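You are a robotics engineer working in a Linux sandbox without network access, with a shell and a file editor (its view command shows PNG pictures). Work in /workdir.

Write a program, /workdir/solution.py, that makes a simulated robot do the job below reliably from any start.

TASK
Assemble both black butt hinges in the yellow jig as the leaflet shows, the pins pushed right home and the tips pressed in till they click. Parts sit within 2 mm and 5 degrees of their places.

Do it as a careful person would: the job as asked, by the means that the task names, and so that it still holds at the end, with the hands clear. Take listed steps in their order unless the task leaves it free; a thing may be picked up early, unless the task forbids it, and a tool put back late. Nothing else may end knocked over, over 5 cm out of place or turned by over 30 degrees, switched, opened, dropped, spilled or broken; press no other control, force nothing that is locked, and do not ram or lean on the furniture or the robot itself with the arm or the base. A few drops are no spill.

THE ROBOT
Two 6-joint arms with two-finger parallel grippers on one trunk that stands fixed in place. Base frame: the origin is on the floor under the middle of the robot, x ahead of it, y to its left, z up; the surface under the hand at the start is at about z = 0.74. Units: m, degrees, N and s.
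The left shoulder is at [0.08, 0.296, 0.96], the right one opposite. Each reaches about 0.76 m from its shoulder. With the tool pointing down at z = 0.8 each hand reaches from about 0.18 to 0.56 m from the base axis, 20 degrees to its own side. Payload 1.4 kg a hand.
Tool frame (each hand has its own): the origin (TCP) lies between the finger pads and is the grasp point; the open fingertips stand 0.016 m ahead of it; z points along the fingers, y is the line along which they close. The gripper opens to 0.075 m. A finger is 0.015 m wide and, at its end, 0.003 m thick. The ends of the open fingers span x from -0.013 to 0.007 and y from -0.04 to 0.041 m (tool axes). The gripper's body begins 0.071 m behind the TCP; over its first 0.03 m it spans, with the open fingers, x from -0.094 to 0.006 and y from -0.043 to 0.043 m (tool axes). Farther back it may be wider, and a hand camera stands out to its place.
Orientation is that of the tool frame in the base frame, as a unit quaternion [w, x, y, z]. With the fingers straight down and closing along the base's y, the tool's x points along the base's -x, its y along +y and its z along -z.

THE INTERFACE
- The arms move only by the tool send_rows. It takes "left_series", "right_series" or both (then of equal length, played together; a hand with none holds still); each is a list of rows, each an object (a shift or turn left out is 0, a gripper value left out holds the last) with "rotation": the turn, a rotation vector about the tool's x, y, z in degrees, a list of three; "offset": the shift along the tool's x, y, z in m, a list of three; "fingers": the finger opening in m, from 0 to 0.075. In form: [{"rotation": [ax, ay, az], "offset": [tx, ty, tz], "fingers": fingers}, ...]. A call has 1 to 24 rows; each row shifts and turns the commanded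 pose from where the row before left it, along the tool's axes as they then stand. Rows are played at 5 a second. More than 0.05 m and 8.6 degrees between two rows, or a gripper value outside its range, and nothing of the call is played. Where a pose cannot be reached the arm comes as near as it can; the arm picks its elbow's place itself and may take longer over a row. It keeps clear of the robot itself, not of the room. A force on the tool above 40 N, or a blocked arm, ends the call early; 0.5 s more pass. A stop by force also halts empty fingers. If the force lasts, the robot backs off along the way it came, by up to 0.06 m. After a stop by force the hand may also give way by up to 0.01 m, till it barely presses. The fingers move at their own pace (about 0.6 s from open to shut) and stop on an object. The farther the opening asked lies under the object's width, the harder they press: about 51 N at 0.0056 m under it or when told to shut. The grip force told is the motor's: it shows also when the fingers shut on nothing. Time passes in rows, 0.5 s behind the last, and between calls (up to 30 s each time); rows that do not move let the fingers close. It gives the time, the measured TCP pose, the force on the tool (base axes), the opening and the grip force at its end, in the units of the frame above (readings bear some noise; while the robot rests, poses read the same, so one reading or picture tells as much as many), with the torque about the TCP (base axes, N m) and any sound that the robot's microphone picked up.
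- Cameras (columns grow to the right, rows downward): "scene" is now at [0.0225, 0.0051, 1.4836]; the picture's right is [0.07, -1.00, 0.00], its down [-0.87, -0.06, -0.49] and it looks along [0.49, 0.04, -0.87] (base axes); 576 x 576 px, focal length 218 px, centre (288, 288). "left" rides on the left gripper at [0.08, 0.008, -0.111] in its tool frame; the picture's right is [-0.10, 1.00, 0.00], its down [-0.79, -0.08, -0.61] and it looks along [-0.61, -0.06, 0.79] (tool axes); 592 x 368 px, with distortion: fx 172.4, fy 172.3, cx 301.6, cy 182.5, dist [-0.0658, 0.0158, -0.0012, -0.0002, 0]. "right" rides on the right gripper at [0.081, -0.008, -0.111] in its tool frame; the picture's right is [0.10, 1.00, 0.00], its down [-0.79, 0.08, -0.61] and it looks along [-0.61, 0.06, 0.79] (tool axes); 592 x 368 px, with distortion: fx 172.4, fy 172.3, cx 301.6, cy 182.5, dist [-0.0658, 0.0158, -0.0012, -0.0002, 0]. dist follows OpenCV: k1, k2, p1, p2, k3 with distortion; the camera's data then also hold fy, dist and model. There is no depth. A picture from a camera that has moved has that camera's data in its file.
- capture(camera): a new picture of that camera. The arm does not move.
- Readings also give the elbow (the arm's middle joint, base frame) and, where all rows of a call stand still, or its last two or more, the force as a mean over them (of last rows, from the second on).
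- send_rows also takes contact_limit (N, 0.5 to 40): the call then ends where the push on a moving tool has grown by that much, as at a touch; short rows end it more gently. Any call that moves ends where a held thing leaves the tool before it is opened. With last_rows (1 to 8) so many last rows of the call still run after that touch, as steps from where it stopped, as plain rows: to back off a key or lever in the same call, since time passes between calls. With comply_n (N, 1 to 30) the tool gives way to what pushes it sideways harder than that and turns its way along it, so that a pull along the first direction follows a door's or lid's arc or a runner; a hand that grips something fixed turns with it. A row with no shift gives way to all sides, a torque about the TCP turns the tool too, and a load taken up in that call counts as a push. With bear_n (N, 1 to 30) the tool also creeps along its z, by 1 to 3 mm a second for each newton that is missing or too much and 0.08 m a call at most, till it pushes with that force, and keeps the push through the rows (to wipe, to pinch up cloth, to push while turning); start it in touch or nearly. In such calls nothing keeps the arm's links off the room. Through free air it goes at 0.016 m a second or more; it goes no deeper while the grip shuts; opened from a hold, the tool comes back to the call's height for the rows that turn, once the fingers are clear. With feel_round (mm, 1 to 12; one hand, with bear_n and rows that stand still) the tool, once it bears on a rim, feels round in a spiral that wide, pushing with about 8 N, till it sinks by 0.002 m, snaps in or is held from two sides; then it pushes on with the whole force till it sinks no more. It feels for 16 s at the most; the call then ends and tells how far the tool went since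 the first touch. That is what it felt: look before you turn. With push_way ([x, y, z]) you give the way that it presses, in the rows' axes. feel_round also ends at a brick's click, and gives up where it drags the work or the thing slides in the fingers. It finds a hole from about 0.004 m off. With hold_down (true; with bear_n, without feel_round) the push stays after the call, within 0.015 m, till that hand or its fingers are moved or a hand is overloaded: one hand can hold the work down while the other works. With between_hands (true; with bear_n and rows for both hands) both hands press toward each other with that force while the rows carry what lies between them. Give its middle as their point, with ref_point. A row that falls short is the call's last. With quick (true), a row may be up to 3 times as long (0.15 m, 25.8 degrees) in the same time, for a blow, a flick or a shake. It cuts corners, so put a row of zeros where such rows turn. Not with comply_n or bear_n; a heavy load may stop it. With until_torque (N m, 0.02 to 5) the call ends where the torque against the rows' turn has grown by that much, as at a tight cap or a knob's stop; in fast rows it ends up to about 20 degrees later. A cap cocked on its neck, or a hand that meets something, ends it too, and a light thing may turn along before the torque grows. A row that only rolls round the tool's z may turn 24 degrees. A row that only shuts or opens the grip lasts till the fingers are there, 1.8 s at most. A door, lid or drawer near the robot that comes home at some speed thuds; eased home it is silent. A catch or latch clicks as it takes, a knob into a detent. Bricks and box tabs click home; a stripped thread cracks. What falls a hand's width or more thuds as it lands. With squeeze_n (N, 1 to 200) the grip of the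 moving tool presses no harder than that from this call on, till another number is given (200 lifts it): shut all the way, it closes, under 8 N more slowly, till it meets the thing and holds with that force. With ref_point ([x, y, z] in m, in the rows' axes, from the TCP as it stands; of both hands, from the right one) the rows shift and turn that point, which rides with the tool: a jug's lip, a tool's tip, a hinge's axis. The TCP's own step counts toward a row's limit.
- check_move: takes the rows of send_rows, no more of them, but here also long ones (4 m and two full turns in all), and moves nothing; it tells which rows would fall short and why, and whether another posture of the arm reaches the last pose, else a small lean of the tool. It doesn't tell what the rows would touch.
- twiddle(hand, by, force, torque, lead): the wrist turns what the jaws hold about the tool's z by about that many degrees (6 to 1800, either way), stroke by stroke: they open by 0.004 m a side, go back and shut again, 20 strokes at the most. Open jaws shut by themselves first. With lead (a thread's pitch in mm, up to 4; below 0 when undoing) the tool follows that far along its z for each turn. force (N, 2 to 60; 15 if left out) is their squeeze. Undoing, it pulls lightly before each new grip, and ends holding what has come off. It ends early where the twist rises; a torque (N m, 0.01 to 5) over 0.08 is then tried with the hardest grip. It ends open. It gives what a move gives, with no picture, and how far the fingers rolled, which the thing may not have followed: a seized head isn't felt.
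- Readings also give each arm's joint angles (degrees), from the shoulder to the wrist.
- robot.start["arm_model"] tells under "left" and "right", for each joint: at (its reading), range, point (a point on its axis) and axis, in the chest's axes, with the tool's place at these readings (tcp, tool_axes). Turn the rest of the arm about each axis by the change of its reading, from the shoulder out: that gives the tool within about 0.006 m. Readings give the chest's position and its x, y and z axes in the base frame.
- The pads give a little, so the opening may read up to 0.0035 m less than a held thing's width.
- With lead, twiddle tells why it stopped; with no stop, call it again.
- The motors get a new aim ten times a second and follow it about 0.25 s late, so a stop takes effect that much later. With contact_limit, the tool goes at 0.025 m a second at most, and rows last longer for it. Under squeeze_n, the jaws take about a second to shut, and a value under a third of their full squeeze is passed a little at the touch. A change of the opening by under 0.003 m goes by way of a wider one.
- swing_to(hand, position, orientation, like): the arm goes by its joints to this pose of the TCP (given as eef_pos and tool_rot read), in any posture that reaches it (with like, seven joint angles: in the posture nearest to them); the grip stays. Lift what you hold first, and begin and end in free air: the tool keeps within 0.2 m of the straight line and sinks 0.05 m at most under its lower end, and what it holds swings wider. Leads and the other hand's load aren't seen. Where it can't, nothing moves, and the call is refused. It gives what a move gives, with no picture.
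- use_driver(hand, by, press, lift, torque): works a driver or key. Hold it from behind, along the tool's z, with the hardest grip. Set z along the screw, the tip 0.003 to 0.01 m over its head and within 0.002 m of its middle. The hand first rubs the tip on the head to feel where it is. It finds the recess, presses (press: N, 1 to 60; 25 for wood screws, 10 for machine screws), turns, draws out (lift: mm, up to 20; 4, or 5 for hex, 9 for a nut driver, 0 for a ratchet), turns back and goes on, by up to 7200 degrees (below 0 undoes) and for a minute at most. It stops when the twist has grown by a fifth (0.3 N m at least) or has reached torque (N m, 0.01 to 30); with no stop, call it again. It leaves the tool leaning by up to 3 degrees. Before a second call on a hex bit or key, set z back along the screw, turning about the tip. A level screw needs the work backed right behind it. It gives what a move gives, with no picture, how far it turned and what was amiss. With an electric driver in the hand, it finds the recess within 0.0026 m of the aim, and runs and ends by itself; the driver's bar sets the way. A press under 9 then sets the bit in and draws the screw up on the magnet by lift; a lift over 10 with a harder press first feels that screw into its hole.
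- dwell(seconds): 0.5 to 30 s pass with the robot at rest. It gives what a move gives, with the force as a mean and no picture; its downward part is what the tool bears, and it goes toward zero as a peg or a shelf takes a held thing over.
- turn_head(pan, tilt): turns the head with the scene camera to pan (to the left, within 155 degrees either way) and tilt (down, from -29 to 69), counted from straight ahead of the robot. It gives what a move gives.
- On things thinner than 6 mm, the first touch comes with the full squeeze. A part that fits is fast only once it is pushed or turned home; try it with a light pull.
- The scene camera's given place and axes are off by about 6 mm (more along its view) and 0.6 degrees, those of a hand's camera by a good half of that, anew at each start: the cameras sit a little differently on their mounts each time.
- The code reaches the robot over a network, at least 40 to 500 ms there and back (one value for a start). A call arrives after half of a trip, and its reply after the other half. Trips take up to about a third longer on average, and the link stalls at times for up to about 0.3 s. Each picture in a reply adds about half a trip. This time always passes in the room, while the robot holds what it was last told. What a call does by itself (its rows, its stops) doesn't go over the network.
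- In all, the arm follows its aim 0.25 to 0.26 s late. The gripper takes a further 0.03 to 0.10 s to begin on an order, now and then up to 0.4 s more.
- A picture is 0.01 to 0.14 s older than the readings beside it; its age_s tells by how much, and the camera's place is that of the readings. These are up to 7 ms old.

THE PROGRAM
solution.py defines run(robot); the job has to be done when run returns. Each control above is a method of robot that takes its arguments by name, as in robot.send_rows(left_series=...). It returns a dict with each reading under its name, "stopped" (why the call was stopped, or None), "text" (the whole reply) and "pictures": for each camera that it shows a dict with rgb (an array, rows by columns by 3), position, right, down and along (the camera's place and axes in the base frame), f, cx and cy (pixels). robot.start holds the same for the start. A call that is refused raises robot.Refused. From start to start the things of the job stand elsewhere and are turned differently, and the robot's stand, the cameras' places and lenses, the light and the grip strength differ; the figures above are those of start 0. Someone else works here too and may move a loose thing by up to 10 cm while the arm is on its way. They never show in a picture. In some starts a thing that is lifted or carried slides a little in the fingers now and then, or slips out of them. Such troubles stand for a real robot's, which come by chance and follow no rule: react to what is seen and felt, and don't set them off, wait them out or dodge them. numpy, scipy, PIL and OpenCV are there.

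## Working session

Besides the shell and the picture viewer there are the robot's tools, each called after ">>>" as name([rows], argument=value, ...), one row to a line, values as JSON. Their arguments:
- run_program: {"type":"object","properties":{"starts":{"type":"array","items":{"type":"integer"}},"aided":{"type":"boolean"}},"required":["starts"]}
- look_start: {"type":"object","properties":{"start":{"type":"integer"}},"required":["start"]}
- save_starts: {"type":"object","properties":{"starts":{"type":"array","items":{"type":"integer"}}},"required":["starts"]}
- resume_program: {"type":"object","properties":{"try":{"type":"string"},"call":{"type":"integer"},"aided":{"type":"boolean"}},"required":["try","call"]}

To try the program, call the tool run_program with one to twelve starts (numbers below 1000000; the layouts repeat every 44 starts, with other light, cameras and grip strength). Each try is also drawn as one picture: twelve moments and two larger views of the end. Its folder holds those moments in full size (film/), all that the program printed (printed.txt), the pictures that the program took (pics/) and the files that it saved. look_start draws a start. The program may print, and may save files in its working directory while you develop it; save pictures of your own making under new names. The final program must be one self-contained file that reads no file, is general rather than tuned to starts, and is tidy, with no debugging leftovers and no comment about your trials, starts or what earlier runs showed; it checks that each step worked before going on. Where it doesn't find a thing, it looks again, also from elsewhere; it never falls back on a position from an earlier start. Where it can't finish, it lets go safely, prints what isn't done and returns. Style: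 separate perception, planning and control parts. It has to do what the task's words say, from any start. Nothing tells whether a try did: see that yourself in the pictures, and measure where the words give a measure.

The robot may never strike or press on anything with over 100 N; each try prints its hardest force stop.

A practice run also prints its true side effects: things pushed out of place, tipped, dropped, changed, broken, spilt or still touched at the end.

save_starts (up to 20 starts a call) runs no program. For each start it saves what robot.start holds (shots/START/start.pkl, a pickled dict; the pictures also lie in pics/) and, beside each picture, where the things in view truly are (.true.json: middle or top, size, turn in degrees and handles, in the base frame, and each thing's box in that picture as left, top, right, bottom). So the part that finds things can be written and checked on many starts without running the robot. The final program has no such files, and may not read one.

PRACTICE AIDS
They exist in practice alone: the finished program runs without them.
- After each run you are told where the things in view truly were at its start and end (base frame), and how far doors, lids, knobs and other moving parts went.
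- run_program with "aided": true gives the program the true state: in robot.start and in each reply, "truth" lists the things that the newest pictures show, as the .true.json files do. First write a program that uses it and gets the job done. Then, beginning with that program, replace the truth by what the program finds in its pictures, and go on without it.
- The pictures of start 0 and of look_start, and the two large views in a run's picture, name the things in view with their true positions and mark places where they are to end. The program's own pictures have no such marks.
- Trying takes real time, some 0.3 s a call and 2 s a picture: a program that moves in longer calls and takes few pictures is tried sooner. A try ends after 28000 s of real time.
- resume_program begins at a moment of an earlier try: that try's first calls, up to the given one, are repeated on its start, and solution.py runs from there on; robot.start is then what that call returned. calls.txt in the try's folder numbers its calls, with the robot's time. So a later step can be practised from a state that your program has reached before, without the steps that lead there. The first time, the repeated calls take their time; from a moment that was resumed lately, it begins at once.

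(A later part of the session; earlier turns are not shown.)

```bash
cd /workdir; cat src/c_vision.py src/d_fit.py
```

```text
# ======================================================================================
# Perception: pictures, and the edges of the known shapes in them
# ======================================================================================

# Lightness and warmth of each paint, against the table's.
PAINT_LOOK = np.array([(0, 0), (0.03, 0.68), (0, 0.08), (-0.14, -0.03), (0, 0.33), (0.06, 0.62), (0, 0)])


class Picture:
    """A picture with its lens; pose is the camera's place, first as read and then as fitted."""

    def __init__(self, shot):
        self.focal = np.array([shot["f"], shot.get("fy", shot["f"])], float)
        self.centre = np.array([shot["cx"], shot["cy"]], float) - 0.5
        self.dist = np.array(shot.get("dist", np.zeros(5)), float)
        axes = Rotation.from_matrix(np.column_stack([shot["right"], shot["down"], shot["along"]])).as_matrix()
        self.pose = pose(shot["position"], axes)
        self.rgb = balance(np.asarray(shot["rgb"], np.float32))
        self.size = np.array(self.rgb.shape[1::-1])
        self.look = appearance(cv2.GaussianBlur(self.rgb, (0, 0), 0.6))

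    def project(self, points):
        local = (points - self.pose[:3, 3]) @ self.pose[:3, :3]
        flat = np.clip(local[..., :2] / np.maximum(local[..., 2:], 1e-3), -3, 3)
        x, y = flat[..., 0], flat[..., 1]
        k1, k2, p1, p2, k3 = self.dist
        r2 = x * x + y * y
        radial = 1 + r2 * (k1 + r2 * (k2 + r2 * k3))
        bent = np.stack([x * radial + 2 * p1 * x * y + p2 * (r2 + 2 * x * x),
                         y * radial + 2 * p2 * x * y + p1 * (r2 + 2 * y * y)], -1)
        return bent * self.focal + self.centre

    def rays(self, pixels):
        flat = (np.asarray(pixels, float).reshape(-1, 1, 2) - self.centre) / self.focal
        if len(flat):
            flat = cv2.undistortPointsIter(flat, np.eye(3), self.dist, None, None, (cv2.TERM_CRITERIA_COUNT, 12, 0))
        return unit(np.c_[flat[:, 0], np.ones(len(flat))]) @ self.pose[:3, :3].T

    def on_level(self, pixels, height):
        rays, eye = self.rays(pixels), self.pose[:3, 3]
        return eye + rays * ((height - eye[2]) / np.minimum(rays[:, 2], -1e-3))[:, None]

    def shows(self, pixels, margin=3):
        return np.all((pixels > margin) & (pixels < self.size - 1 - margin), axis=-1)


def balance(rgb):
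    """Takes out the colour cast; most of what the cameras see is grey."""
    pixels = rgb[::4, ::4].reshape(-1, 3)
    pixels = pixels[(pixels.min(axis=1) > 35) & (pixels.max(axis=1) < 235)]
    tints = pixels / pixels.mean(axis=1, keepdims=True)
    grey = tints[np.abs(tints - 1).max(axis=1, initial=0) < 0.2]
    return rgb / np.median(grey, axis=0) if len(grey) > 50 else rgb


def appearance(rgb):
    """Lightness and warmth (yellow against blue) of each pixel; warmth hardly changes in shadow."""
    warm = (0.65 * rgb[..., 0] + 0.35 * rgb[..., 1]) + 8
    return np.stack([0.25 * np.log(warm), 1 - (rgb[..., 2] + 8) / warm], -1).astype(np.float32)


def sample(image, pixels):
    pixels = pixels.astype(np.float32)
    return cv2.remap(image, pixels[..., 0], pixels[..., 1], cv2.INTER_CUBIC, borderMode=cv2.BORDER_REPLICATE)


def profiles(image, pixels, across, offsets):
    """The image along a short line across each edge point, smoothed a little along the edge."""
    spots = pixels[:, None] + across[:, None] * offsets[:, None]
    along = (across[:, ::-1] * [1, -1])[:, None]
    return sum(sample(image, spots + k * along) for k in (-1, 0, 1)) / 3


def edge_offsets(rgb, pixels, across):
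    """How far across from each point the colour is halfway between the edge's two sides."""
    offsets = np.arange(-2.5, 2.6, 0.25)
    colours = profiles(rgb, pixels, across, offsets)
    colours = colours - 0.6 * colours.mean(axis=2, keepdims=True)
    change = unit(colours[:, -4] - colours[:, 3])
    middles = offsets[1:] - 0.125
    slope = np.maximum(np.einsum("nkc,nc->nk", np.diff(colours, axis=1), change), 0)
    slope = slope ** 2 * np.exp(-0.5 * (middles / 2.0) ** 2) + 1e-9
    return slope @ middles / slope.sum(axis=1)


def edge_slopes(picture, points, across, pivot):
    """Pixels that edge points move across their edges, for a twist about a pivot."""
    pixels = picture.project(points)
    by_shift = np.stack([np.sum((picture.project(points + 1e-5 * axis) - pixels) * across, axis=1)
                         for axis in np.eye(3)], 1) / 1e-5
    return np.c_[by_shift, np.cross(points - pivot, by_shift)]


class Outline:
    """Points on those edges of a body where the picture should change from one paint to another."""

    def __init__(self, picture, body, scene, spacing=3.0):
        eye = picture.pose[:3, 3]
        own_eye = apply(inverse(body.pose), eye)
        segments = []
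        for solid in body.shape:
            front = (solid.heights(own_eye) > 0)[solid.faces]
            segments.append(solid.corners[solid.ends[front[:, 0] != front[:, 1]]])
        segments = np.concatenate(segments)
        ends = picture.project(apply(body.pose, segments))
        length = np.minimum(np.linalg.norm(ends[:, 1] - ends[:, 0], axis=1), 600)
        count = np.maximum(np.round(length / spacing), 1).astype(int)
        which = np.repeat(np.arange(len(count)), count)
        share = (np.arange(len(which)) - np.repeat(np.cumsum(count) - count, count) + 0.5) / count[which]
        run = segments[which, 1] - segments[which, 0]
        points = segments[which, 0] + share[:, None] * run
        placed = apply(body.pose, points)
        pixels = picture.project(placed)
        along = unit(picture.project(apply(body.pose, points + 1e-4 * unit(run))) - pixels)
        across = along[:, ::-1] * [1, -1]
        keep = np.flatnonzero(picture.shows(pixels) & ((placed - eye) @ picture.pose[:3, 2] > 0.02))

        sides = pixels[keep, None] + across[keep, None] * np.array([-1.5, -0.3, 0.3, 1.5])[:, None]
        depth, paint = cast(eye, picture.rays(sides), scene)
        depth, paint = depth.reshape(-1, 4), paint.reshape(-1, 4)
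        step = PAINT_LOOK[paint[:, 2]] - PAINT_LOOK[paint[:, 1]]
        good = ((depth[:, 1:3].min(axis=1) > np.linalg.norm(placed[keep] - eye, axis=1) - 2.5 * MM)
                & (paint[:, 0] == paint[:, 1]) & (paint[:, 2] == paint[:, 3])
                & (np.linalg.norm(step, axis=1) > 0.05) & np.all(paint != HIDDEN, axis=1))
        keep = keep[good]
        self.body, self.points, self.across = body, points[keep], across[keep]
        self.step, self.paints = step[good], paint[good, 1:3]
        self.weight = np.minimum(length / count / spacing, 1)[which][keep]

    def pixels(self, picture):
        return picture.project(apply(self.body.pose, self.points))

    def response(self, picture, reach):
        """How well the picture steps in the expected way, at half pixels across each edge point."""
        offsets = np.arange(-reach - 1, reach + 1.1, 0.5)
        look = profiles(picture.look, self.pixels(picture), self.across, offsets)
        slope = np.einsum("nkc,nc->nk", look[:, 4:] - look[:, :-4], self.step)
        return offsets[2:-2], slope / np.sum(self.step ** 2, axis=1, keepdims=True)

    def match(self, picture, reach):
        """Finds the edge next to each point; sets where it lies and how clear it is."""
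        self.found = self.pixels(picture)
        self.clear = np.zeros(len(self.points))
        if not len(self.points):
            return
        offsets, response = self.response(picture, reach)
        middle = response[:, 1:-1]
        peaks = np.where((middle >= response[:, :-2]) & (middle > response[:, 2:]), middle, 0)
        best = np.argmax(np.minimum(peaks, 0.6) * np.exp(-0.5 * (offsets[1:-1] / reach) ** 2), axis=1)
        self.clear = np.clip((peaks[np.arange(len(best)), best] - 0.08) / 0.25, 0, 1)
        found = self.found + self.across * offsets[1:-1][best, None]
        self.found = found + self.across * edge_offsets(picture.rgb, found, self.across)[:, None]

    def misses(self, picture):
        return np.sum((self.found - self.pixels(picture)) * self.across, axis=1)

    def gradient(self, picture, pivot):
        return edge_slopes(picture, apply(self.body.pose, self.points), self.across, pivot)

    def support(self, picture):
        """The share of the outline that the picture confirms."""
        good = self.clear * (np.abs(self.misses(picture)) < 1.0)
        return float(self.weight @ good / max(self.weight.sum(), 4))


# ======================================================================================
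# Perception: fitting the camera's pose and the parts' poses to a picture
# ======================================================================================

class Unknown:
    """A body whose pose a fit may change, by a twist about a pivot with a known spread."""

    def __init__(self, body, root, pivot=None, held=False):
        self.body, self.root, self.held = body, root, held
        self.mean = body.pose
        self.pivot = body.pose[:3, 3] if pivot is None else pivot
        self.steps = np.zeros(6)

    def motion(self):
        twist = self.root @ self.steps
        return shifted(turned_about(pose(), self.pivot, twist[3:]), twist[:3])


def lying(body, shift=1.5, turn=1.5):
    """A part that lies flat and may have moved by about so many mm and degrees."""
    return Unknown(body, spread(np.array([shift, shift, 0.05]), np.array([0.03, 0.03, turn])))


class View:
    """One picture, with the hand (or head) that took it."""

    def __init__(self, picture, carrier, mount, scene):
        self.picture, self.carrier, self.mount = picture, carrier, mount
        self.scene = scene + [carrier.body]
        self.unknowns, self.outlines = [], {}
        self.covariance = carrier.root @ carrier.root.T
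        self.update()

    def update(self):
        carried = self.carrier.motion()
        self.carrier.body.pose = carried @ self.carrier.mean
        self.picture.pose = self.carrier.body.pose @ self.mount
        for unknown in self.unknowns:
            unknown.body.pose = (carried if unknown.held else pose()) @ unknown.motion() @ unknown.mean

    def slopes(self, outline, unknown):
        """Pixels that the outline moves across itself for each step of an unknown."""
        pivot = apply(unknown.body.pose @ inverse(unknown.mean), unknown.pivot)
        slopes = outline.gradient(self.picture, pivot) @ unknown.root
        return -slopes if unknown is self.carrier else slopes

    def search(self, unknown, bodies):
        """Tries many poses of an unknown, so that the fit begins at the right edges."""
        outlines = [Outline(self.picture, body, self.scene, 4.0) for body in bodies]
        outlines = [outline for outline in outlines if len(outline.points)]
        if not outlines:
            return
        slopes = np.concatenate([self.slopes(outline, unknown) for outline in outlines])
        blur = np.percentile(np.linalg.norm(slopes, axis=1), 80)
        if blur < 0.8:
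            return
        reach = int(min(4 * blur + 2, 45))
        response = np.concatenate([np.clip(outline.response(self.picture, reach)[1], 0, 0.5) * outline.weight[:, None]
                                   for outline in outlines]).astype(np.float32)
        random = np.random.default_rng(len(slopes))
        mean, scatter = np.zeros(6), 1.5 * np.eye(6)
        for width in np.geomspace(np.clip(0.6 * blur, 1.2, 6), 1.2, 5):
            smooth = np.pad(cv2.GaussianBlur(response, (0, 0), sigmaX=width, sigmaY=0.01), ((0, 0), (1, 1)))
            trials = random.multivariate_normal(mean, scatter, 1500)
            cells = np.clip((2 * (trials @ slopes.T + reach) + 1.5).astype(int), 0, smooth.shape[1] - 1)
            scores = (smooth[np.arange(len(slopes)), cells].sum(axis=1)
                      - 0.1 * np.sum((trials + unknown.steps) ** 2, axis=1))
            best = trials[np.argsort(-scores)[:50]]
            mean, scatter = best.mean(axis=0), 1.5 * np.cov(best.T)
        unknown.steps = unknown.steps + best[0]
        self.update()

    def refine(self, bodies, reaches):
        """Least squares on the edges of the bodies, for the camera and all unknowns together."""
        unknowns = [self.carrier] + self.unknowns
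        for reach in reaches:
            self.outlines = {body: Outline(self.picture, body, self.scene) for body in bodies}
            for outline in self.outlines.values():
                outline.match(self.picture, reach)
            for _ in range(3):
                normal = np.eye(6 * len(unknowns))
                pull = -np.concatenate([unknown.steps for unknown in unknowns])
                for body, outline in self.outlines.items():
                    own = [unknown for unknown in unknowns if unknown.body is body]
                    moving = own if own and own[0].held else own + [self.carrier]
                    rows = np.hstack([self.slopes(outline, unknown) if unknown in moving
                                      else np.zeros((len(outline.points), 6)) for unknown in unknowns])
                    misses = outline.misses(self.picture)
                    weights = outline.weight * outline.clear / ((0.3 * reach) ** 2 + misses ** 2)
                    normal += rows.T @ (rows * weights[:, None])
                    pull += rows.T @ (weights * misses)
                for unknown, step in zip(unknowns, np.linalg.solve(normal, pull).reshape(-1, 6)):
                    unknown.steps = unknown.steps + step
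                self.update()
            self.covariance = self.carrier.root @ np.linalg.inv(normal)[:6, :6] @ self.carrier.root.T

    def register(self, anchors):
        """Finds the camera's true pose from bodies whose poses are known."""
        self.search(self.carrier, anchors)
        self.refine(anchors, (4, 3, 2))

    def measure(self, anchors, unknowns):
        """Finds the poses of parts in a registered picture."""
        self.unknowns = unknowns
        for unknown in unknowns:
            self.search(unknown, [unknown.body])
        self.refine(anchors + [unknown.body for unknown in unknowns], (3, 2, 2))

    def support(self, body):
        return self.outlines[body].support(self.picture)


def calibrate(mount, shots):
    """Where a camera truly sits on its hand, from the fingers' outline in (picture, gap) pairs."""
    shares = np.concatenate([k + (np.arange(count) + 0.5) / count for k, count in enumerate((16, 3, 2, 8, 12))])

    def outline(gap, ahead=0.0):
        one = np.stack([np.interp(shares + ahead, np.arange(6), column) for column in FINGER_OUTLINE.T], 1)
        return np.r_[one + gap / 2 * Y, (one + gap / 2 * Y) * [1, -1, 1]]

    shifts = np.array(list(itertools.product(np.arange(-12, 12.1, 1.2), repeat=3))) * MM
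    scores = -0.05 * np.sum((shifts / (4 * MM)) ** 2, axis=1)
    for picture, gap in shots:
        picture.pose = mount
        light = np.log(picture.rgb + 10)
        edges = np.linalg.norm(np.dstack([cv2.Sobel(light, -1, *way) / 8 for way in ((1, 0), (0, 1))]), axis=2)
        edges = cv2.GaussianBlur(np.minimum(edges, 0.1), (0, 0), 0.8)
        scores = scores + sample(edges, picture.project(outline(gap) - shifts[:, None])).sum(axis=1)

    root = spread(3.5, 0.35)
    steps = np.linalg.solve(root, np.r_[shifts[np.argmax(scores)], 0, 0, 0])
    confirmed = []
    for reach in (3, 2, 2, 1.5, 1.5):
        normal, pull, confirmed = np.eye(6), -steps, []
        for picture, gap in shots:
            picture.pose = twisted(mount, root @ steps)
            points = outline(gap)
            pixels = picture.project(points)
            across = unit(picture.project(outline(gap, 0.01)) - pixels)[:, ::-1] * [1, -1]
            offsets = np.arange(-reach - 0.75, reach + 0.8, 0.25)
            light = np.log(np.maximum(profiles(picture.rgb, pixels, across, offsets), 0) + 10)
            contrast, offsets = np.linalg.norm(light[:, 6:] - light[:, :-6], axis=2), offsets[3:-3]
            best = np.argmax(np.minimum(contrast, 0.3 + 0.05 * contrast) * np.exp(-0.5 * (offsets / reach) ** 2), axis=1)
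            misses = offsets[best] + edge_offsets(picture.rgb, pixels + across * offsets[best, None], across)
            clear = np.clip((contrast[np.arange(len(best)), best] - 0.08) / 0.2, 0, 1)
            rows = -edge_slopes(picture, points, across, picture.pose[:3, 3]) @ root
            weights = clear / ((0.25 * reach) ** 2 + misses ** 2)
            normal += rows.T @ (rows * weights[:, None])
            pull = pull + rows.T @ (weights * misses)
            confirmed.append(clear * (np.abs(misses) < 0.6))
        steps = steps + np.linalg.solve(normal, pull)
    if np.max(confirmed, axis=0).mean() < 0.6:
        raise Trouble("a hand camera does not show its fingers clearly")
    return twisted(mount, root @ steps)


# ======================================================================================
# Perception: searching a picture for a kind of thing
# ======================================================================================

def ramp(value, low, high):
    return np.clip((value - low) / (high - low), 0, 1)


def evidence(picture, paint):
    """For each pixel, how much it looks like the paint."""
    light, warmth = picture.look[..., 0], picture.look[..., 1]
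    if paint == WOOD:
        return ramp(warmth, 0.1, 0.22) * ramp(warmth, 0.6, 0.5)
    if paint == BLACK:
        around = cv2.morphologyEx(cv2.medianBlur(light, 5), cv2.MORPH_CLOSE, np.ones((91, 91), np.uint8))
        return ramp(around - light, 0.03, 0.1) * ramp(warmth, 0.2, 0.08)
    return ramp(warmth, 0.42, 0.55)


def top_view(shape, turn, cell, size):
    image = np.zeros((size, size), np.uint8)
    for solid in shape:
        corners = (solid.corners @ rot(turn * Z).T)[:, :2] / cell + size // 2
        cv2.fillConvexPoly(image, cv2.convexHull(np.round(16 * corners[:, ::-1]).astype(np.int32)), 255, cv2.LINE_AA, 4)
    return image.astype(np.float32) / 255


def likely_places(picture, field, shape, level, middle, span, turns, cell, count):
    """Poses at which the shape, seen from above, covers the most evidence and has the least around it."""
    steps = np.arange(-span, span, cell)
    grid = np.stack(np.broadcast_arrays(middle[0] + steps[:, None], middle[1] + steps, level), -1)
    pixels = picture.project(grid)
    flat = sample(field.astype(np.float32), pixels) * picture.shows(pixels, 0)
    extent = np.abs(np.concatenate([solid.corners for solid in shape])[:, :2]).max(axis=0)
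    size = 2 * int(np.linalg.norm(extent) / cell) + 11
    scores = []
    for turn in turns:
        inside = top_view(shape, turn, cell, size)
        ring = cv2.dilate(inside, np.ones((7, 7), np.uint8)) - inside
        scores.append(cv2.filter2D(flat, -1, inside / inside.sum() - 0.7 * ring / ring.sum(),
                                   borderType=cv2.BORDER_CONSTANT))
    scores, best_turn = np.max(scores, axis=0), np.argmax(scores, axis=0)
    places = []
    for _ in range(count):
        at = np.unravel_index(np.argmax(scores), scores.shape)
        if scores[at] < 0.2:
            break
        places.append(pose(grid[at], rot(turns[best_turn[at]] * Z)))
        scores[np.linalg.norm(grid - grid[at], axis=-1) < 12 * MM] = 0
    return places


def find_fixtures(picture):
    """The jig and the three holders, from a picture of the head camera."""
    fixtures = {}
    head = Unknown(Body("head", [], picture.pose), np.zeros((6, 6)))
    rows, columns = np.indices(picture.rgb.shape[:2])
    ground = picture.on_level(np.c_[columns.ravel(), rows.ravel()], TABLE_Z + 7 * MM)
    free = np.ones(rows.shape, bool)
    for name, paint in ((JIG, YELLOW), (TRAY, WOOD), (PIN_RACK, WOOD), (TIP_RACK, WOOD)):
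        found = []
        for place in likely_places(picture, evidence(picture, paint) * free, SHAPES[name][:1], TABLE_Z + 10 * MM,
                                   (0.4, 0.0), 0.7, np.arange(-30, 31, 5) * DEG, 4 * MM, 3):
            body = body_of(name, shifted(place, -10 * MM * Z))
            view = View(picture, head, pose(), [*fixtures.values(), body])
            view.measure([], [lying(body, 6, 3)])
            found.append((view.support(body), body))
        support, body = max(found, key=lambda pair: pair[0], default=(0, None))
        if support < 0.4:
            raise Trouble(f"the {name} is not to be seen")
        fixtures[name] = body
        free &= (body.distances(ground) > 25 * MM).reshape(free.shape)
    return fixtures


def laid_down(name, place, fixtures):
    """The part at that spot of the table, at the height at which it would rest there."""
    if name in (PIN, TIP):
        rack, height = (fixtures[PIN_RACK], 24.3 * MM) if name == PIN else (fixtures[TIP_RACK], 23.3 * MM)
        middle = body_of(name, place).centre()
        posts = apply(rack.pose, [solid.centre for solid in rack.shape[3:]])
        along = np.abs((posts - middle) @ rack.pose[:3, :2])
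        if np.any(np.all(along < (7 * MM, 45 * MM if name == PIN else 12 * MM), axis=1)):
            return body_of(name, shifted(place, (TABLE_Z + height - place[2, 3]) * Z))
    low, high = SHAPES[name][0].corners.min(axis=0), SHAPES[name][0].corners.max(axis=0)
    probes = apply(place, low + (high - low) * np.array(list(itertools.product((0.2, 0.8), np.linspace(0.1, 0.9, 9), (0,)))))
    probes[:, 2] = TABLE_Z + 0.1
    ground = TABLE_Z + 0.1 - np.percentile(cast(probes, np.tile(-Z, (len(probes), 1)), fixtures.values())[0], 15)
    return body_of(name, shifted(place, (ground + KNUCKLE_RADIUS - place[2, 3]) * Z))


def find_parts(view, names, fixtures, middle, level):
    """The loose parts of these kinds that a registered picture from above shows."""
    picture = view.picture
    rows, columns = np.mgrid[1:picture.size[1]:3, 1:picture.size[0]:3]
    paints = cast(picture.pose[:3, 3], picture.rays(np.c_[columns.ravel(), rows.ravel()]), view.scene)[1]
    paints = cv2.resize(paints.reshape(rows.shape).astype(np.uint8), tuple(picture.size), interpolation=cv2.INTER_NEAREST)
    found = []
    for name in names:
        paint = SHAPES[name][0].paint
        alike = np.isin(paints, (HIDDEN, BLACK) if paint == BLACK else (HIDDEN, YELLOW, BRASS)).astype(np.uint8)
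        field = evidence(picture, paint) * (1 - cv2.dilate(alike, np.ones((3, 3), np.uint8)))
        for place in likely_places(picture, field, SHAPES[name], level, middle, 0.22,
                                   np.arange(0, 360, 6) * DEG, 2 * MM, 6):
            seen = picture.project(body_of(name, place).centre())
            body = laid_down(name, place, fixtures)
            shift = picture.on_level(seen, body.pose[2, 3] - 3 * MM)[0] - body_of(name, place).centre()
            body = laid_down(name, shifted(place, shift), fixtures)
            steady = Unknown(view.carrier.body, np.zeros((6, 6)))
            trial = View(picture, steady, view.mount, view.scene[:-1] + [body])
            trial.measure([], [lying(body, 3, 3 if name != TIP else 10)])
            outline = trial.outlines[body]
            if trial.support(body) > 0.55:
                found.append((outline.weight.sum() * (2 * trial.support(body) - 1), body))
    parts = []
    for _, body in sorted(found, key=lambda pair: -pair[0]):
        inner = np.array([apply(body.pose, solid.centre) for solid in body.shape])
        if all(other.distances(inner).min() > 3 * MM for other in parts):
            parts.append(body)
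    return parts
```

```bash
cd /workdir; cat src/e_plan.py src/f_control.py src/g_job.py
```

```text
# ======================================================================================
# Planning: the arm's kinematics and its errors
# ======================================================================================

class Kinematics:
    """The six moving joints of one arm, from the robot's own arm model."""

    def __init__(self, start, side):
        model = start["arm_model"][side]
        self.moving = [i for i, (low, high) in enumerate(model["range"]) if high > low]
        chest = pose(start["chest position"], np.array(start["chest axes"]).T)
        self.home = np.radians(model["at"])[self.moving]
        self.limits = np.radians(model["range"])[self.moving]
        self.points = apply(chest, np.array(model["point"])[self.moving])
        self.axes = unit(np.array(model["axis"])[self.moving]) @ chest[:3, :3].T
        self.tool = chest @ pose(model["tcp"], Rotation.from_matrix(np.array(model["tool_axes"]).T).as_matrix())

    def forward(self, angles):
        """The tool's pose, and its twist for each joint's turn."""
        turn, shift = np.eye(3), np.zeros(3)
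        axes, points = np.empty((6, 3)), np.empty((6, 3))
        for i in range(6):
            axes[i], points[i] = turn @ self.axes[i], turn @ self.points[i] + shift
            turn = turn @ rot(self.axes[i] * (angles[i] - self.home[i]))
            shift = points[i] - turn @ self.points[i]
        tool = pose(shift, turn) @ self.tool
        return tool, np.vstack([np.cross(axes, tool[:3, 3] - points).T, axes.T])

    def solve(self, goal, angles):
        """Joint angles for a pose, sought from the given ones; None where it is out of reach."""
        scale = np.array([1, 1, 1, 0.2, 0.2, 0.2])
        for _ in range(25):
            tool, jacobian = self.forward(angles)
            miss = np.r_[goal[:3, 3] - tool[:3, 3], cv2.Rodrigues(goal[:3, :3] @ tool[:3, :3].T)[0].ravel()] * scale
            if np.linalg.norm(miss) < 3e-5:
                return angles
            jacobian = jacobian * scale[:, None]
            step = np.linalg.solve(jacobian.T @ jacobian + 2e-5 * np.eye(6), jacobian.T @ miss)
            angles = np.clip(angles + step * min(1, 0.4 / np.abs(step).max()), *self.limits.T)
        return None

    def strain(self, goal):
        """Zero for a pose in easy reach, one or more near a joint's end, infinite out of reach."""
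        angles = self.solve(goal, np.radians([0, 35, 80, 45, 90, 0]))
        if angles is None:
            return np.inf
        room = np.minimum(angles - self.limits[:, 0], self.limits[:, 1] - angles)
        if angles[2] > np.pi / 2:
            room[2] += 40 * DEG
        return float(np.sum(np.maximum((np.radians([16, 16, 65, 16, 16, 14]) - room)
                                       / np.radians([8, 8, 22, 8, 8, 6]), 0) ** 2))


class ArmError:
    """Learns from the pictures how the true tool pose differs from the reading (a Gaussian process).

    The difference is a sum of joint offsets, the joints' play, an error common to the whole
    table, and a rest that changes slowly with the posture.
    """

    OFFSETS = np.radians([1.2, 1.2, 1.2, 2.0, 2.0, 3.0])
    PLAY = np.radians([0.2, 0.1, 0.1, 0.15, 0.25, 0.3])
    COMMON = spread(np.array([7, 7, 2]), np.array([0.3, 0.3, 1.0])) ** 2
    REST = spread(3, 0.7) ** 2

    def __init__(self, kinematics):
        self.kinematics, self.states, self.errors, self.noises = kinematics, [], [], []
        self.precision = np.zeros((0, 0))

    def state(self, angles, travel):
        return angles, travel, self.kinematics.forward(angles)[1]

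    def kernel(self, a, b):
        joints = self.OFFSETS ** 2 + self.PLAY ** 2 * np.exp(-np.abs(a[1] - b[1]) / (0.5 * DEG))
        near = np.exp(-0.5 * np.sum((a[0] - b[0]) ** 2) / (25 * DEG) ** 2)
        return (a[2] * joints) @ b[2].T + self.COMMON + near * self.REST

    def learn(self, angles, travel, error, covariance):
        self.states.append(self.state(angles, travel))
        self.errors.append(error)
        self.noises.append(covariance + spread(0.1, 0.05) ** 2)
        self.precision = np.linalg.inv(np.block([[self.kernel(a, b) + (noise if a is b else 0) for b in self.states]
                                                 for a, noise in zip(self.states, self.noises)]))

    def predict(self, angles, travel):
        """The expected error and its covariance."""
        here = self.state(angles, travel)
        if not self.states:
            return np.zeros(6), self.kernel(here, here)
        cross = np.hstack([self.kernel(here, state) for state in self.states])
        gain = cross @ self.precision
        return gain @ np.concatenate(self.errors), self.kernel(here, here) - gain @ cross.T


# ======================================================================================
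# Planning: grips and viewpoints
# ======================================================================================

DOWN = np.diag([-1.0, 1.0, -1.0])


def grip_on(side, along, depth, lean, slant):
    """The tool's pose, in a part's axes, for a grip across the part's axis with the camera outward.

    The pads meet the axis at y = along and reach depth beyond it. The fingers lean away from
    the robot, about that axis, and slant toward the robot's middle; both lengthen the reach.
    """
    axes = rot(-side * slant * X) @ rot(-side * np.pi / 2 * Z) @ DOWN
    pad = (FINGER_OUTLINE * [1, 0, 1] @ axes.T)[:, 1:]
    lowest = np.argmin(pad[:, 1])
    level = pad[lowest, 1] + depth
    ends = [np.interp(level, edge[:, 1], edge[:, 0]) for edge in (pad[lowest::-1], pad[lowest:])]
    return pose(axes=rot(-lean * Y)) @ pose((0, along - np.mean(ends), -level), axes)


def grip_for(name, side, lean, slant):
    """Leaves are held by a knuckle, as deep as the plate allows; pins and tips by the head."""
    above_plate = KNUCKLE_RADIUS - PLATE_THICKNESS
    if name == LEAF3:
        depth = min((above_plate + KNUCKLE_RADIUS * np.sin(lean)) / np.cos(lean), 5.5 * MM)
        return grip_on(side, 0, depth, lean, slant)
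    if name == LEAF2:
        depth = (above_plate - (KNUCKLE_RADIUS + 2.8 * MM) * np.sin(lean)) / np.cos(lean)
        return grip_on(side, side * KNUCKLE_PITCH, depth, lean, slant)
    return grip_on(side, -7.5 * MM if name == PIN else 8.5 * MM, 4.5 * MM, lean, slant)


def tipped(seat, angle):
    """A two-knuckle leaf's pose with its outer edge on the seat and its knuckles raised."""
    edge = apply(seat, SHAPES[LEAF2][0].corners.min(axis=0))
    return turned_about(seat, edge, -angle * seat[:3, 1])


def plan_transfer(kinematics, side, part, seat):
    """The grip for taking a part, and the part's pose for bringing it to its seat.

    A pin or tip may be turned about its axis on the way, and a two-knuckle leaf may arrive
    tipped, where the seat needs a greater lean than the grip can have.
    """
    plans = []
    leans = np.arange(0, 36, 4) * DEG
    for slant in np.arange(0, 41, 5) * DEG:
        grips = [grip_for(part.name, side, lean, slant) for lean in leans]
        taking = [kinematics.strain(part.pose @ grip) for grip in grips]
        bringing = [kinematics.strain(seat @ grip) for grip in grips]
        for first, second in itertools.product(range(len(leans)), repeat=2):
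            turn = leans[second] - leans[first]
            cost = taking[first] + bringing[second] + ((leans[first] / DEG) ** 2 + (leans[second] / DEG) ** 2) / 60 ** 2
            if part.name == LEAF3:
                cost += (slant / (45 * DEG)) ** 2 + ((leans[first] - 12 * DEG) / (25 * DEG)) ** 2 + (np.inf if turn else 0)
                arrival = seat
            elif part.name == LEAF2:
                cost += (slant / (35 * DEG)) ** 2 + (leans[first] / (9 * DEG)) ** 4 + (turn / (16 * DEG)) ** 2
                cost += np.inf if turn < 0 else 0
                arrival = tipped(seat, turn)
            else:
                cost += ((slant - 28 * DEG) / (20 * DEG)) ** 2
                arrival = seat @ pose(axes=rot(-turn * Y))
            plans.append((cost, grips[first], arrival))
    cost, grip, arrival = min(plans, key=lambda plan: plan[0])
    if cost > 12:
        raise Trouble(f"the {part.name} cannot be brought to its place from where it lies")
    return grip, arrival


def overhead(kinematics, point, distance):
    """A tool pose from which the hand's camera looks down on a point, with the fingers beside it."""
    bearing = np.arctan2(*(point - kinematics.points[0])[1::-1])
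    poses = [pose(point, rot(bearing * Z) @ rot(-lean * Y) @ DOWN) @ pose((-0.045, 0, 0.11 - distance))
             for lean in np.arange(0, 41, 5) * DEG]
    return poses[int(np.argmin([kinematics.strain(tool) + 0.1 * k for k, tool in enumerate(poses)]))]


# ======================================================================================
# Control: one arm
# ======================================================================================

OPEN = 0.075
JOINT_STIFFNESS = np.array([80, 80, 80, 10, 10, 10])      # N m per radian


class Arm:
    """Moves are given in true poses; the arm turns them into commands for its soft joints."""

    def __init__(self, robot, name):
        self.robot, self.name, self.side = robot, name, 1 if name == "left" else -1
        self.kinematics = Kinematics(robot.start, name)
        self.error = ArmError(self.kinematics)
        self.angles, self.travel = self.kinematics.home, np.zeros(6)
        self.note(robot.start)
        self.command = self.reading
        self.mount = None           # the camera's pose in the tool frame
        self.held = None            # the part in the fingers
        self.hold = None            # its pose in the tool frame

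    def note(self, reply):
        w, x, y, z = reply[f"{self.name}_tool_rot"]
        self.reading = pose(reply[f"{self.name}_eef_pos"], Rotation.from_quat([x, y, z, w]).as_matrix())
        angles = np.radians(reply[f"{self.name}_joint angles"])[self.kinematics.moving]
        self.travel = self.travel + np.abs(angles - self.angles)
        self.angles, self.reply = angles, reply
        self.gap = reply[f"{self.name}_finger_gap"]
        self.force = np.array(reply[f"{self.name}_force"])

    @property
    def tool(self):
        """The best guess of the true tool pose."""
        return twisted(self.reading, self.error.predict(self.angles, self.travel)[0])

    def reading_at(self, goal):
        """What the arm would read at a true pose."""
        reading, angles = twisted(goal, twist_between(self.tool, self.reading)), self.angles
        for _ in range(2):
            angles = self.kinematics.solve(reading, angles)
            if angles is None:
                raise Trouble(f"a pose is out of the {self.name} arm's reach")
            travel = self.travel + np.abs(angles - self.angles)
            reading = twisted(goal, -self.error.predict(angles, travel)[0])
        return reading

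    def capture(self):
        return Picture(self.robot.capture(camera=self.name)["pictures"][self.name])

    def swing(self, goal):
        x, y, z, w = Rotation.from_matrix(goal[:3, :3]).as_quat()
        self.note(self.robot.swing_to(hand=self.name, position=goal[:3, 3].tolist(),
                                      orientation=[float(v) for v in (w, x, y, z)]))
        self.command = goal

    def play(self, commands, step=25 * MM, fingers=None, **options):
        """Leads the command along straight lines, by at most step a row."""
        rows = []
        for command in commands:
            twist = twist_between(self.command, command)
            count = int(max(np.linalg.norm(twist[:3]) / step, np.linalg.norm(twist[3:]) / (7 * DEG))) + 1
            for _ in range(count):
                following = twisted(self.command, twist / count)
                change, self.command = inverse(self.command) @ following, following
                rows.append({"offset": change[:3, 3].tolist(), "rotation": (rot_vector(change[:3, :3]) / DEG).tolist()})
        if fingers is not None:
            rows[0]["fingers"] = float(fingers)
        for first in range(0, len(rows), 24):
            self.note(self.robot.send_rows(**{f"{self.name}_series": rows[first:first + 24]}, **options))
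            if self.reply["stopped"]:
                self.command = self.reading
                raise Trouble(f"the {self.name} arm stopped: {self.reply['stopped']}")

    def move(self, *goals, **options):
        """Goes through true poses; the command keeps its present lead over the reading."""
        lead = twist_between(self.reading, self.command)
        self.play([twisted(self.reading_at(goal), lead) for goal in goals], **options)

    def settle(self, goal, within=1.0, tries=5):
        """Corrects the command till the tool rests within so many mm (and degrees) of a true pose."""
        for _ in range(tries):
            miss = twist_between(self.tool, goal)
            if np.all(np.abs(miss[:3]) < np.multiply(within, MM)) and np.abs(miss[3:]).max() < np.min(within) * DEG:
                return True
            self.play([twisted(self.command, 0.8 * miss)], step=5 * MM)
        return False

    def reach(self, goal, within=1.0, tries=5, **options):
        self.move(goal, **options)
        return self.settle(goal, within, tries)

    def fingers(self, gap, **options):
        self.play([self.command], fingers=gap, **options)

    def press(self, goal, force, **options):
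        """Commands the true pose with the lead at which the joints exert a force at the fingertips."""
        angles = self.kinematics.solve(self.reading_at(goal), self.angles)
        if angles is None:
            raise Trouble(f"a pose is out of the {self.name} arm's reach")
        tool, jacobian = self.kinematics.forward(angles)
        torques = jacobian.T @ np.r_[force, np.cross(12 * MM * tool[:3, 2], force)]
        self.play([self.kinematics.forward(angles + torques / JOINT_STIFFNESS)[0]], **options)


# ======================================================================================
# The job: what lies where
# ======================================================================================

HOLDERS = {LEAF3: TRAY, LEAF2: TRAY, PIN: PIN_RACK, TIP: TIP_RACK}
CLEAR_Z = TABLE_Z + 55 * MM         # nothing on the table but the leaflet stands this high


class Bench:
    """What is known of the table, kept up to date from the pictures."""

    def __init__(self, fixtures):
        self.fixtures, self.loose, self.placed = fixtures, [], []

    def scene(self):
        return [*self.fixtures.values(), *self.loose, *self.placed]

    def look(self, arm, unknowns=()):
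        """Takes a picture, and finds in it the tool's true pose and the poses of the unknowns."""
        picture, unknowns = arm.capture(), list(unknowns)
        tool = arm.tool
        covariance = arm.error.predict(arm.angles, arm.travel)[1] + spread(0.7, 0.4) ** 2
        anchor = min(self.fixtures.values(), key=lambda body: body.distances(tool[None, :3, 3])[0])
        scene = [body for body in self.scene() if np.linalg.norm(body.pose[:3, 3] - tool[:3, 3]) < 0.42]
        if arm.held:
            arm.held.pose = tool @ arm.hold
            unknowns.append(in_hand(arm.held, tool))
            scene.append(arm.held)
        hand = Body("hand", hand_shape(arm.gap, 1.0), tool)
        for doubt in (1, 2, 3):
            view = View(picture, Unknown(hand.at(tool), doubt * np.linalg.cholesky(covariance)), arm.mount, scene)
            view.unknowns = unknowns
            view.register([anchor])
            if view.support(anchor) > 0.45 or view.outlines[anchor].weight.sum() < 20:
                break
        else:
            raise Trouble(f"the {anchor.name} is not where the {arm.name} camera should see it")
        view.measure([anchor], unknowns)
        tool = view.carrier.body.pose
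        arm.error.learn(arm.angles, arm.travel, twist_between(arm.reading, tool), view.covariance)
        if arm.held:
            arm.hold = inverse(tool) @ arm.held.pose
        return view

    def survey(self, arm, names, point):
        """Looks down on a spot and renews the list of the loose parts of these kinds around it."""
        travel(arm, overhead(arm.kinematics, point, 0.24), fingers=OPEN)
        self.loose = [part for part in self.loose if part.name not in names]
        view = self.look(arm)
        self.loose += find_parts(view, names, self.fixtures, point, point[2])


def in_hand(part, tool):
    """A held part may have slid and swivelled between the pads."""
    across, along = tool[:3, 1], part.pose[:3, 1]
    axes = np.column_stack([across, along, np.cross(across, along)])
    pivot = part.pose[:3, 3] + along * ((apply(tool, (0, 0, 12 * MM)) - part.pose[:3, 3]) @ along)
    roll = 2.0 if part.name in (LEAF3, LEAF2) else 0.01
    return Unknown(part, spread(np.array([0.3, 1.2, 1.2]), np.array([2.0, roll, 0.5]), axes), pivot, held=True)


def raised(arm, tool):
    """The pose lifted, where needed, till the fingers and what they hold clear all on the table."""
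    points = apply(tool, np.concatenate([solid.corners for solid in hand_shape(arm.gap)[:4]]))
    if arm.held:
        points = np.r_[points, arm.held.at(tool @ arm.hold).corners()]
    return shifted(tool, max(CLEAR_Z - points[:, 2].min(), 0) * Z)


def travel(arm, goal, **options):
    """Goes up, then across to over the goal."""
    above = raised(arm, arm.tool)
    if above[2, 3] > arm.tool[2, 3] + 4 * MM:
        arm.reach(above, within=5, step=12 * MM)
    arm.reach(raised(arm, goal), within=4, **options)


# ======================================================================================
# The job: the steps
# ======================================================================================

def take(bench, arm, part, grip):
    """Grips a loose part and lifts it."""
    travel(arm, part.pose @ grip, fingers=26 * MM)
    for height, slack in ((3 * MM, 3.0), (0.0, 1.0)):
        view = bench.look(arm, [lying(part, slack, slack)])
        if view.support(part) < 0.4:
            raise Trouble(f"the {part.name} is not where it was")
        arm.reach(shifted(part.pose @ grip, height * Z), within=(1.5, 1.2, 1.5 if height else 0.6), tries=4, step=8 * MM)
    arm.fingers(0.0)
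    if not 8 * MM < arm.gap < 15 * MM:
        raise Trouble(f"the fingers did not close on the {part.name}")
    tool = arm.tool
    hold = inverse(tool) @ part.pose
    hold[1, 3] = 0
    hold[:3, :3] = rot(np.cross(hold[:3, 1], unit(hold[:3, 1] * [1, 0, 1]))) @ hold[:3, :3]
    bench.loose.remove(part)
    arm.held, arm.hold = part, hold
    arm.reach(raised(arm, tool), within=5, step=10 * MM)
    bench.look(arm)


def let_go(bench, arm, gap=22 * MM):
    arm.fingers(gap)
    part, arm.held = arm.held, None
    bench.placed.append(part)
    arm.reach(shifted(arm.tool, 25 * MM * Z), within=6, step=8 * MM)


def lay_leaf(bench, arm, name, seat):
    part = min((part for part in bench.loose if part.name == name),
               key=lambda part: np.linalg.norm(part.pose[:3, 3] - seat[:3, 3]))
    grip, arrival = plan_transfer(arm.kinematics, arm.side, part, seat)
    take(bench, arm, part, grip)
    travel(arm, arrival @ inverse(arm.hold))
    bench.look(arm)
    arm.reach(shifted(arrival, 13 * MM * Z) @ inverse(arm.hold), within=(1, 1, 2), step=8 * MM)
    bench.look(arm)
    arm.settle(shifted(arrival, 11 * MM * Z) @ inverse(arm.hold), within=(0.7, 0.7, 2.5))
    arm.move(shifted(arrival, -2 * MM * Z) @ inverse(arm.hold), step=3 * MM)
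    bench.look(arm)
    let_go(bench, arm)
    bench.look(arm, [Unknown(part, spread(np.array([2, 1, 1]), np.array([1, 3, 1])))])
    return part


def get_ready(robot):
    """Parks the arms, finds the fixtures, and calibrates the hand cameras."""
    arms = [Arm(robot, name) for name in ("left", "right")]
    for arm in arms:
        shots = [(Picture(robot.start["pictures"][arm.name]), arm.gap)]
        arm.swing(pose((0.27, arm.side * 0.4, 0.97), DOWN))
        shots.append((arm.capture(), arm.gap))
        arm.mount = calibrate(inverse(arm.reading) @ shots[-1][0].pose, shots)
    return Bench(find_fixtures(Picture(robot.capture(camera="scene")["pictures"]["scene"]))), *arms
```

```bash
cd /workdir; cat dev/build.py dev/harness.py dev/x1.py dev/x3.py dev/show.py dev/lib.py
```

```text
# usage: build.py [experiment.py [run_dir checkpoint]] | final
import sys, base64, zlib; sys.path.insert(0,'/workdir/dev')
from lib import *
s=source()
if sys.argv[1]!='final':
    s+=open('/workdir/dev/harness.py').read()
    if len(sys.argv)>2:
        blob=pickle.load(open(sys.argv[2]+'/log.pkl','rb'))['states'][sys.argv[3]]
        st=pickle.loads(blob)
        s+='\nimport base64, zlib\nBLOB=zlib.decompress(base64.b64decode(%r))\n'%base64.b64encode(zlib.compress(blob)).decode()
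    s+='\n'+open(sys.argv[1]).read()
open('/workdir/solution.py','w').write(s); compile(s,'solution.py','exec'); print(len(s))


# ---------------------------------------------------------------- dev harness
import pickle, time, traceback
LOOKS, CALLS, NOTES = [], [], []
U = np.array([1000] * 3 + [1 / DEG] * 3)
np.set_printoptions(suppress=True, linewidth=200)
def say(*a):
    print(*a)
def fmt(v, n=1):
    return '[' + ' '.join(f'{x:.{n}f}' for x in np.ravel(v)) + ']'
class Spy:
    def __init__(s, robot):
        s.r = robot; s.start = robot.start; s.Refused = robot.Refused; s.n = 0; s.shot = None; s.t = 0
    def __getattr__(s, name):
        def f(**k):
            r = getattr(s.r, name)(**k); s.n += 1; s.t = r.get('t', s.t)
            if name == 'capture': s.shot = r['pictures'][k['camera']]
            CALLS.append((s.n, name, k, {a: b for a, b in r.items() if a != 'pictures'}))
            if r.get('stopped'): print(f'   !! call {s.n} stopped: {r["stopped"]}')
            for key in r:
                if 'sound' in key or 'heard' in key: print(f'   ** call {s.n} {key}: {r[key]}')
            return r
        return f
_look = Bench.look
def look(self, arm, unknowns=(), **k):
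    unknowns = list(unknowns); tool0 = arm.tool; hold0 = arm.hold; t0 = time.process_time()
    cov = arm.error.predict(arm.angles, arm.travel)[1]
    before = [u.body.pose for u in unknowns]
    scene0 = [(b.name, b.pose) for b in self.scene()]
    rec = dict(arm=arm.name, tool0=tool0, cov=cov, mount=arm.mount, gap=arm.gap, reading=arm.reading, command=arm.command, angles=arm.angles, travel=arm.travel,
               scene0=scene0, held=arm.held and (arm.held.name, hold0), unknowns=[(u.body.name, u.mean, u.root, u.pivot) for u in unknowns],
               where=traceback.extract_stack(limit=2)[0].name, force=arm.force)
    LOOKS.append(rec)
    try:
        view = _look(self, arm, unknowns, **k)
    finally:
        rec['shot'] = arm.robot.shot; rec['call'] = arm.robot.n
    rec['tool'] = view.carrier.body.pose; rec['scene'] = [(b.name, b.pose) for b in view.scene[:-1]]
    rec['fitted'] = [(b.name, b.pose) for b in view.outlines]; rec['post'] = view.covariance
    s = f'L{len(LOOKS)-1} c{arm.robot.n} {rec["where"]} {arm.name[0]} surprise{fmt(twist_between(tool0, rec["tool"]) * U)} sup ' + ' '.join(f'{view.support(b):.2f}/{o.weight.sum():.0f}' for b, o in view.outlines.items())
    for u, p in zip(unknowns, before): s += f' moved{fmt(twist_between(p, u.body.pose) * U)}'
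    if arm.held: s += f' slid{fmt(twist_between(rec["tool"] @ hold0, arm.held.pose) * U)}'
    jig = self.fixtures[JIG].pose
    for b in [u.body for u in unknowns] + ([arm.held] if arm.held else []):
        own = inverse(jig) @ b.pose
        if np.abs(own[:2, 3]).max() < 0.17:
            nest = NESTS[np.argmin(np.abs(NESTS[:, 0] - own[0, 3]))]
            s += f' injig{fmt(twist_between(pose(nest), own) * U)}'
    rec['line'] = s; say(s + f' {time.process_time() - t0:.1f}s')
    return view
Bench.look = look
def state_of(bench, arms):
    return dict(fixtures={n: b.pose for n, b in bench.fixtures.items()}, loose=[(b.name, b.pose) for b in bench.loose], placed=[(b.name, b.pose) for b in bench.placed],
                arms=[dict(kin=a.kinematics.__dict__, err={k: v for k, v in a.error.__dict__.items() if k != 'kinematics'}, held=a.held and (a.held.name, a.held.pose),
                           rest={k: v for k, v in a.__dict__.items() if k not in ('robot', 'kinematics', 'error', 'held', 'reply')}) for a in arms])
STATES = {}
def checkpoint(name, bench, arms):
    STATES[name] = pickle.dumps(state_of(bench, arms)); say(f'== checkpoint {name} at call {arms[0].robot.n} t={arms[0].robot.t}')
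def restore(robot, blob):
    st = pickle.loads(blob); bench = Bench({n: body_of(n, p) for n, p in st['fixtures'].items()})
    bench.loose = [body_of(*b) for b in st['loose']]; bench.placed = [body_of(*b) for b in st['placed']]; arms = []
    for d in st['arms']:
        a = Arm.__new__(Arm); a.__dict__.update(d['rest']); a.robot = robot
        a.kinematics = Kinematics.__new__(Kinematics); a.kinematics.__dict__.update(d['kin'])
        a.error = ArmError(a.kinematics); a.error.__dict__.update(d['err']); a.held = d['held'] and body_of(*d['held']); arms.append(a)
    return bench, *arms
def guarded(body):
    def run(robot):
        try:
            body(Spy(robot))
        except Exception:
            print(traceback.format_exc()[-1200:])
        finally:
            pickle.dump(dict(looks=LOOKS, calls=CALLS, states=STATES, notes=NOTES), open('log.pkl', 'wb'))
    return run
@guarded
def run(robot):
    bench, left, right = get_ready(robot)
    for b in bench.fixtures.values(): say(b.name, fmt(b.pose[:2, 3] * 1000), round(heading(b.pose) / DEG, 1))
    bench.survey(left, (LEAF3, LEAF2), bench.fixtures[TRAY].pose[:3, 3] + 21 * MM * Z)
    for b in bench.loose: say(b.name, fmt((inverse(bench.fixtures[TRAY].pose) @ b.pose)[:3, 3] * 1000), round(heading(b.pose) / DEG, 1))
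    checkpoint('surveyed', bench, (left, right))
    jig = bench.fixtures[JIG].pose
    for nest in NESTS[:1]:
        lay_leaf(bench, left, LEAF3, jig @ pose(nest + 0.7 * MM * X))
        lay_leaf(bench, left, LEAF2, jig @ pose(nest))
    checkpoint('leaves', bench, (left, right))
def status(arm, tag, goal):
    say(tag, 'miss', fmt(twist_between(goal, arm.tool) * U), 'F', fmt(arm.force), 'lead', fmt(twist_between(arm.reading, arm.command) * U, 0), 'gap', arm.gap, [l for l in arm.reply['text'].split('\n') if ':' not in l or 'sound' in l or 'hear' in l])
@guarded
def run(robot):
    bench, left, arm = restore(robot, BLOB)
    jig = bench.fixtures[JIG].pose
    for b in bench.placed: b.pose = jig @ pose(NESTS[0])
    travel(left, overhead(left.kinematics, bench.fixtures[TIP_RACK].pose[:3, 3], 0.24))
    bench.survey(arm, (PIN,), bench.fixtures[PIN_RACK].pose[:3, 3] + 24 * MM * Z)
    for b in bench.loose: say(b.name, fmt((inverse(bench.fixtures[PIN_RACK].pose) @ b.pose)[:3, 3] * 1000), round(heading(b.pose) / DEG, 1))
    seat = jig @ pose(NESTS[0] - HINGE_HALF_LENGTH * Y)
    part = min((p for p in bench.loose if p.name == PIN), key=lambda part: np.linalg.norm(part.pose[:3, 3] - seat[:3, 3]))
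    grip, arrival = plan_transfer(arm.kinematics, arm.side, part, seat)
    take(bench, arm, part, grip)
    say('gap', arm.gap, 'tool z', fmt(arm.tool[:3, 2], 2))
    at = lambda d, up=0: shifted(arrival @ pose(-d * MM * Y), up * MM * Z) @ inverse(arm.hold)
    travel(arm, at(102)); bench.look(arm)
    arm.reach(at(100), step=8 * MM); bench.look(arm)
    arm.reach(at(95), within=0.7, step=4 * MM); bench.look(arm)
    arm.settle(at(95), within=0.7)
    checkpoint('mouth', bench, (left, arm))
    for d in (88, 80, 70, 60, 50, 40, 30, 20):
        arm.play([twisted(arm.command, twist_between(arm.tool, at(d)))], step=3 * MM); status(arm, d, at(d))
        if d in (80, 50, 20): bench.look(arm)
    checkpoint('in', bench, (left, arm))
# usage: show.py run_dir scale looks... [-c x0,y0,x1,y1] [-n]: overlays of fitted looks
import sys; sys.path.insert(0,'/workdir/dev')
from lib import *
globals().update({k:v for k,v in load_src(PARTS[:4]).items() if k[:2]!='__'})
a=sys.argv[1:]; crop=None; bare='-n' in a
if bare: a.remove('-n')
if '-c' in a: i=a.index('-c'); crop=tuple(map(int,a[i+1].split(','))); a=a[:i]+a[i+2:]
d=glob.glob(f'/workdir/runs/{a[0]}*')[0]
L=pickle.load(open(d+'/log.pkl','rb'))['looks']; ims=[]
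for i in map(int,a[2:]):
    r=L[i]; p=Picture(r['shot']); tool=r.get('tool',r['tool0']); p.pose=tool@r['mount']
    scene=[body_of(*b) for b in r.get('scene',r['scene0'])]+[Body('hand',hand_shape(r['gap'],1.),tool)]
    outs=[Outline(p,body_of(*b),scene) for b in r.get('fitted',r['scene0'])]
    for o in outs: o.match(p,2)
    ims.append(label(overlay(p,[] if bare else outs,float(a[1]),crop or ((0,0,592,250) if bare else None)),f"L{i} {r['where']}"))
tile(ims)
import pickle, glob, os, sys, time, json
import numpy as np, cv2
PARTS=['a_base','b_shapes','c_vision','d_fit','e_plan','f_control','g_job']
def source(parts=None):
    return ''.join(open(f'/workdir/src/{p}.py').read() for p in (parts or PARTS) if os.path.exists(f'/workdir/src/{p}.py'))
def load_src(parts=None):
    src=source(parts); open('/tmp/_src.py','w').write(src)
    g={'__name__':'src'}; exec(compile(src,'/tmp/_src.py','exec'),g); return g
def overlay(pic,outs,sc=3,crop=None,found=True,rot=True):
    im=(255*(np.clip(pic.rgb,0,255)/255.)**0.75).astype(np.uint8)[:,:,::-1]
    outs=[o for o in outs if len(o.points)]
    pts=np.concatenate([o.pixels(pic) for o in outs]) if outs else np.zeros((0,2))
    if crop is None:
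        if len(pts): crop=(max(int(pts[:,0].min())-10,0),max(int(pts[:,1].min())-10,0),int(pts[:,0].max())+10,int(pts[:,1].max())+10)
        else: crop=(0,0,im.shape[1],im.shape[0])
    x0,y0,x1,y1=crop
    im=cv2.resize(np.ascontiguousarray(im[y0:y1,x0:x1]),None,fx=sc,fy=sc,interpolation=cv2.INTER_CUBIC)
    for o in outs:
        px=o.pixels(pic)
        for i,p in enumerate(px):
            P=(p-[x0,y0]+0.5)*sc-0.5; a=o.across[i][::-1]*[1,-1]*sc*0.6
            col=(0,255,255)
            if found and hasattr(o,'found'):
                m=abs(np.sum((o.found[i]-p)*o.across[i]))
                col=(0,0,255) if o.clear[i]<0.3 else ((0,255,0) if m<0.5 else ((255,255,0) if m<1 else (255,0,255)))
            cv2.line(im,tuple(((P-a)*16).astype(int)),tuple(((P+a)*16).astype(int)),col,1,cv2.LINE_AA,4)
    return np.ascontiguousarray(im[::-1,::-1]) if rot else im
def tile(ims,W=1500,out='/tmp/a.png'):
    rows=[];cur=[]
    for im in ims:
        if cur and sum(i.shape[1] for i in cur)+im.shape[1]>W: rows.append(cur);cur=[]
        cur.append(im[:,:W])
    rows.append(cur); R=[]
    for r in rows:
        h=max(i.shape[0] for i in r); c=np.zeros((h,W,3),np.uint8); x=0
        for i in r: c[:i.shape[0],x:x+i.shape[1]]=i; x+=i.shape[1]
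        R.append(c)
    cv2.imwrite(out,np.vstack(R))
def label(im,t):
    cv2.putText(im,str(t),(3,14),0,0.45,(0,0,0),3); cv2.putText(im,str(t),(3,14),0,0.45,(0,255,255),1); return im
U=np.array([1000]*3+[180/np.pi]*3)
np.set_printoptions(suppress=True,linewidth=200)
```

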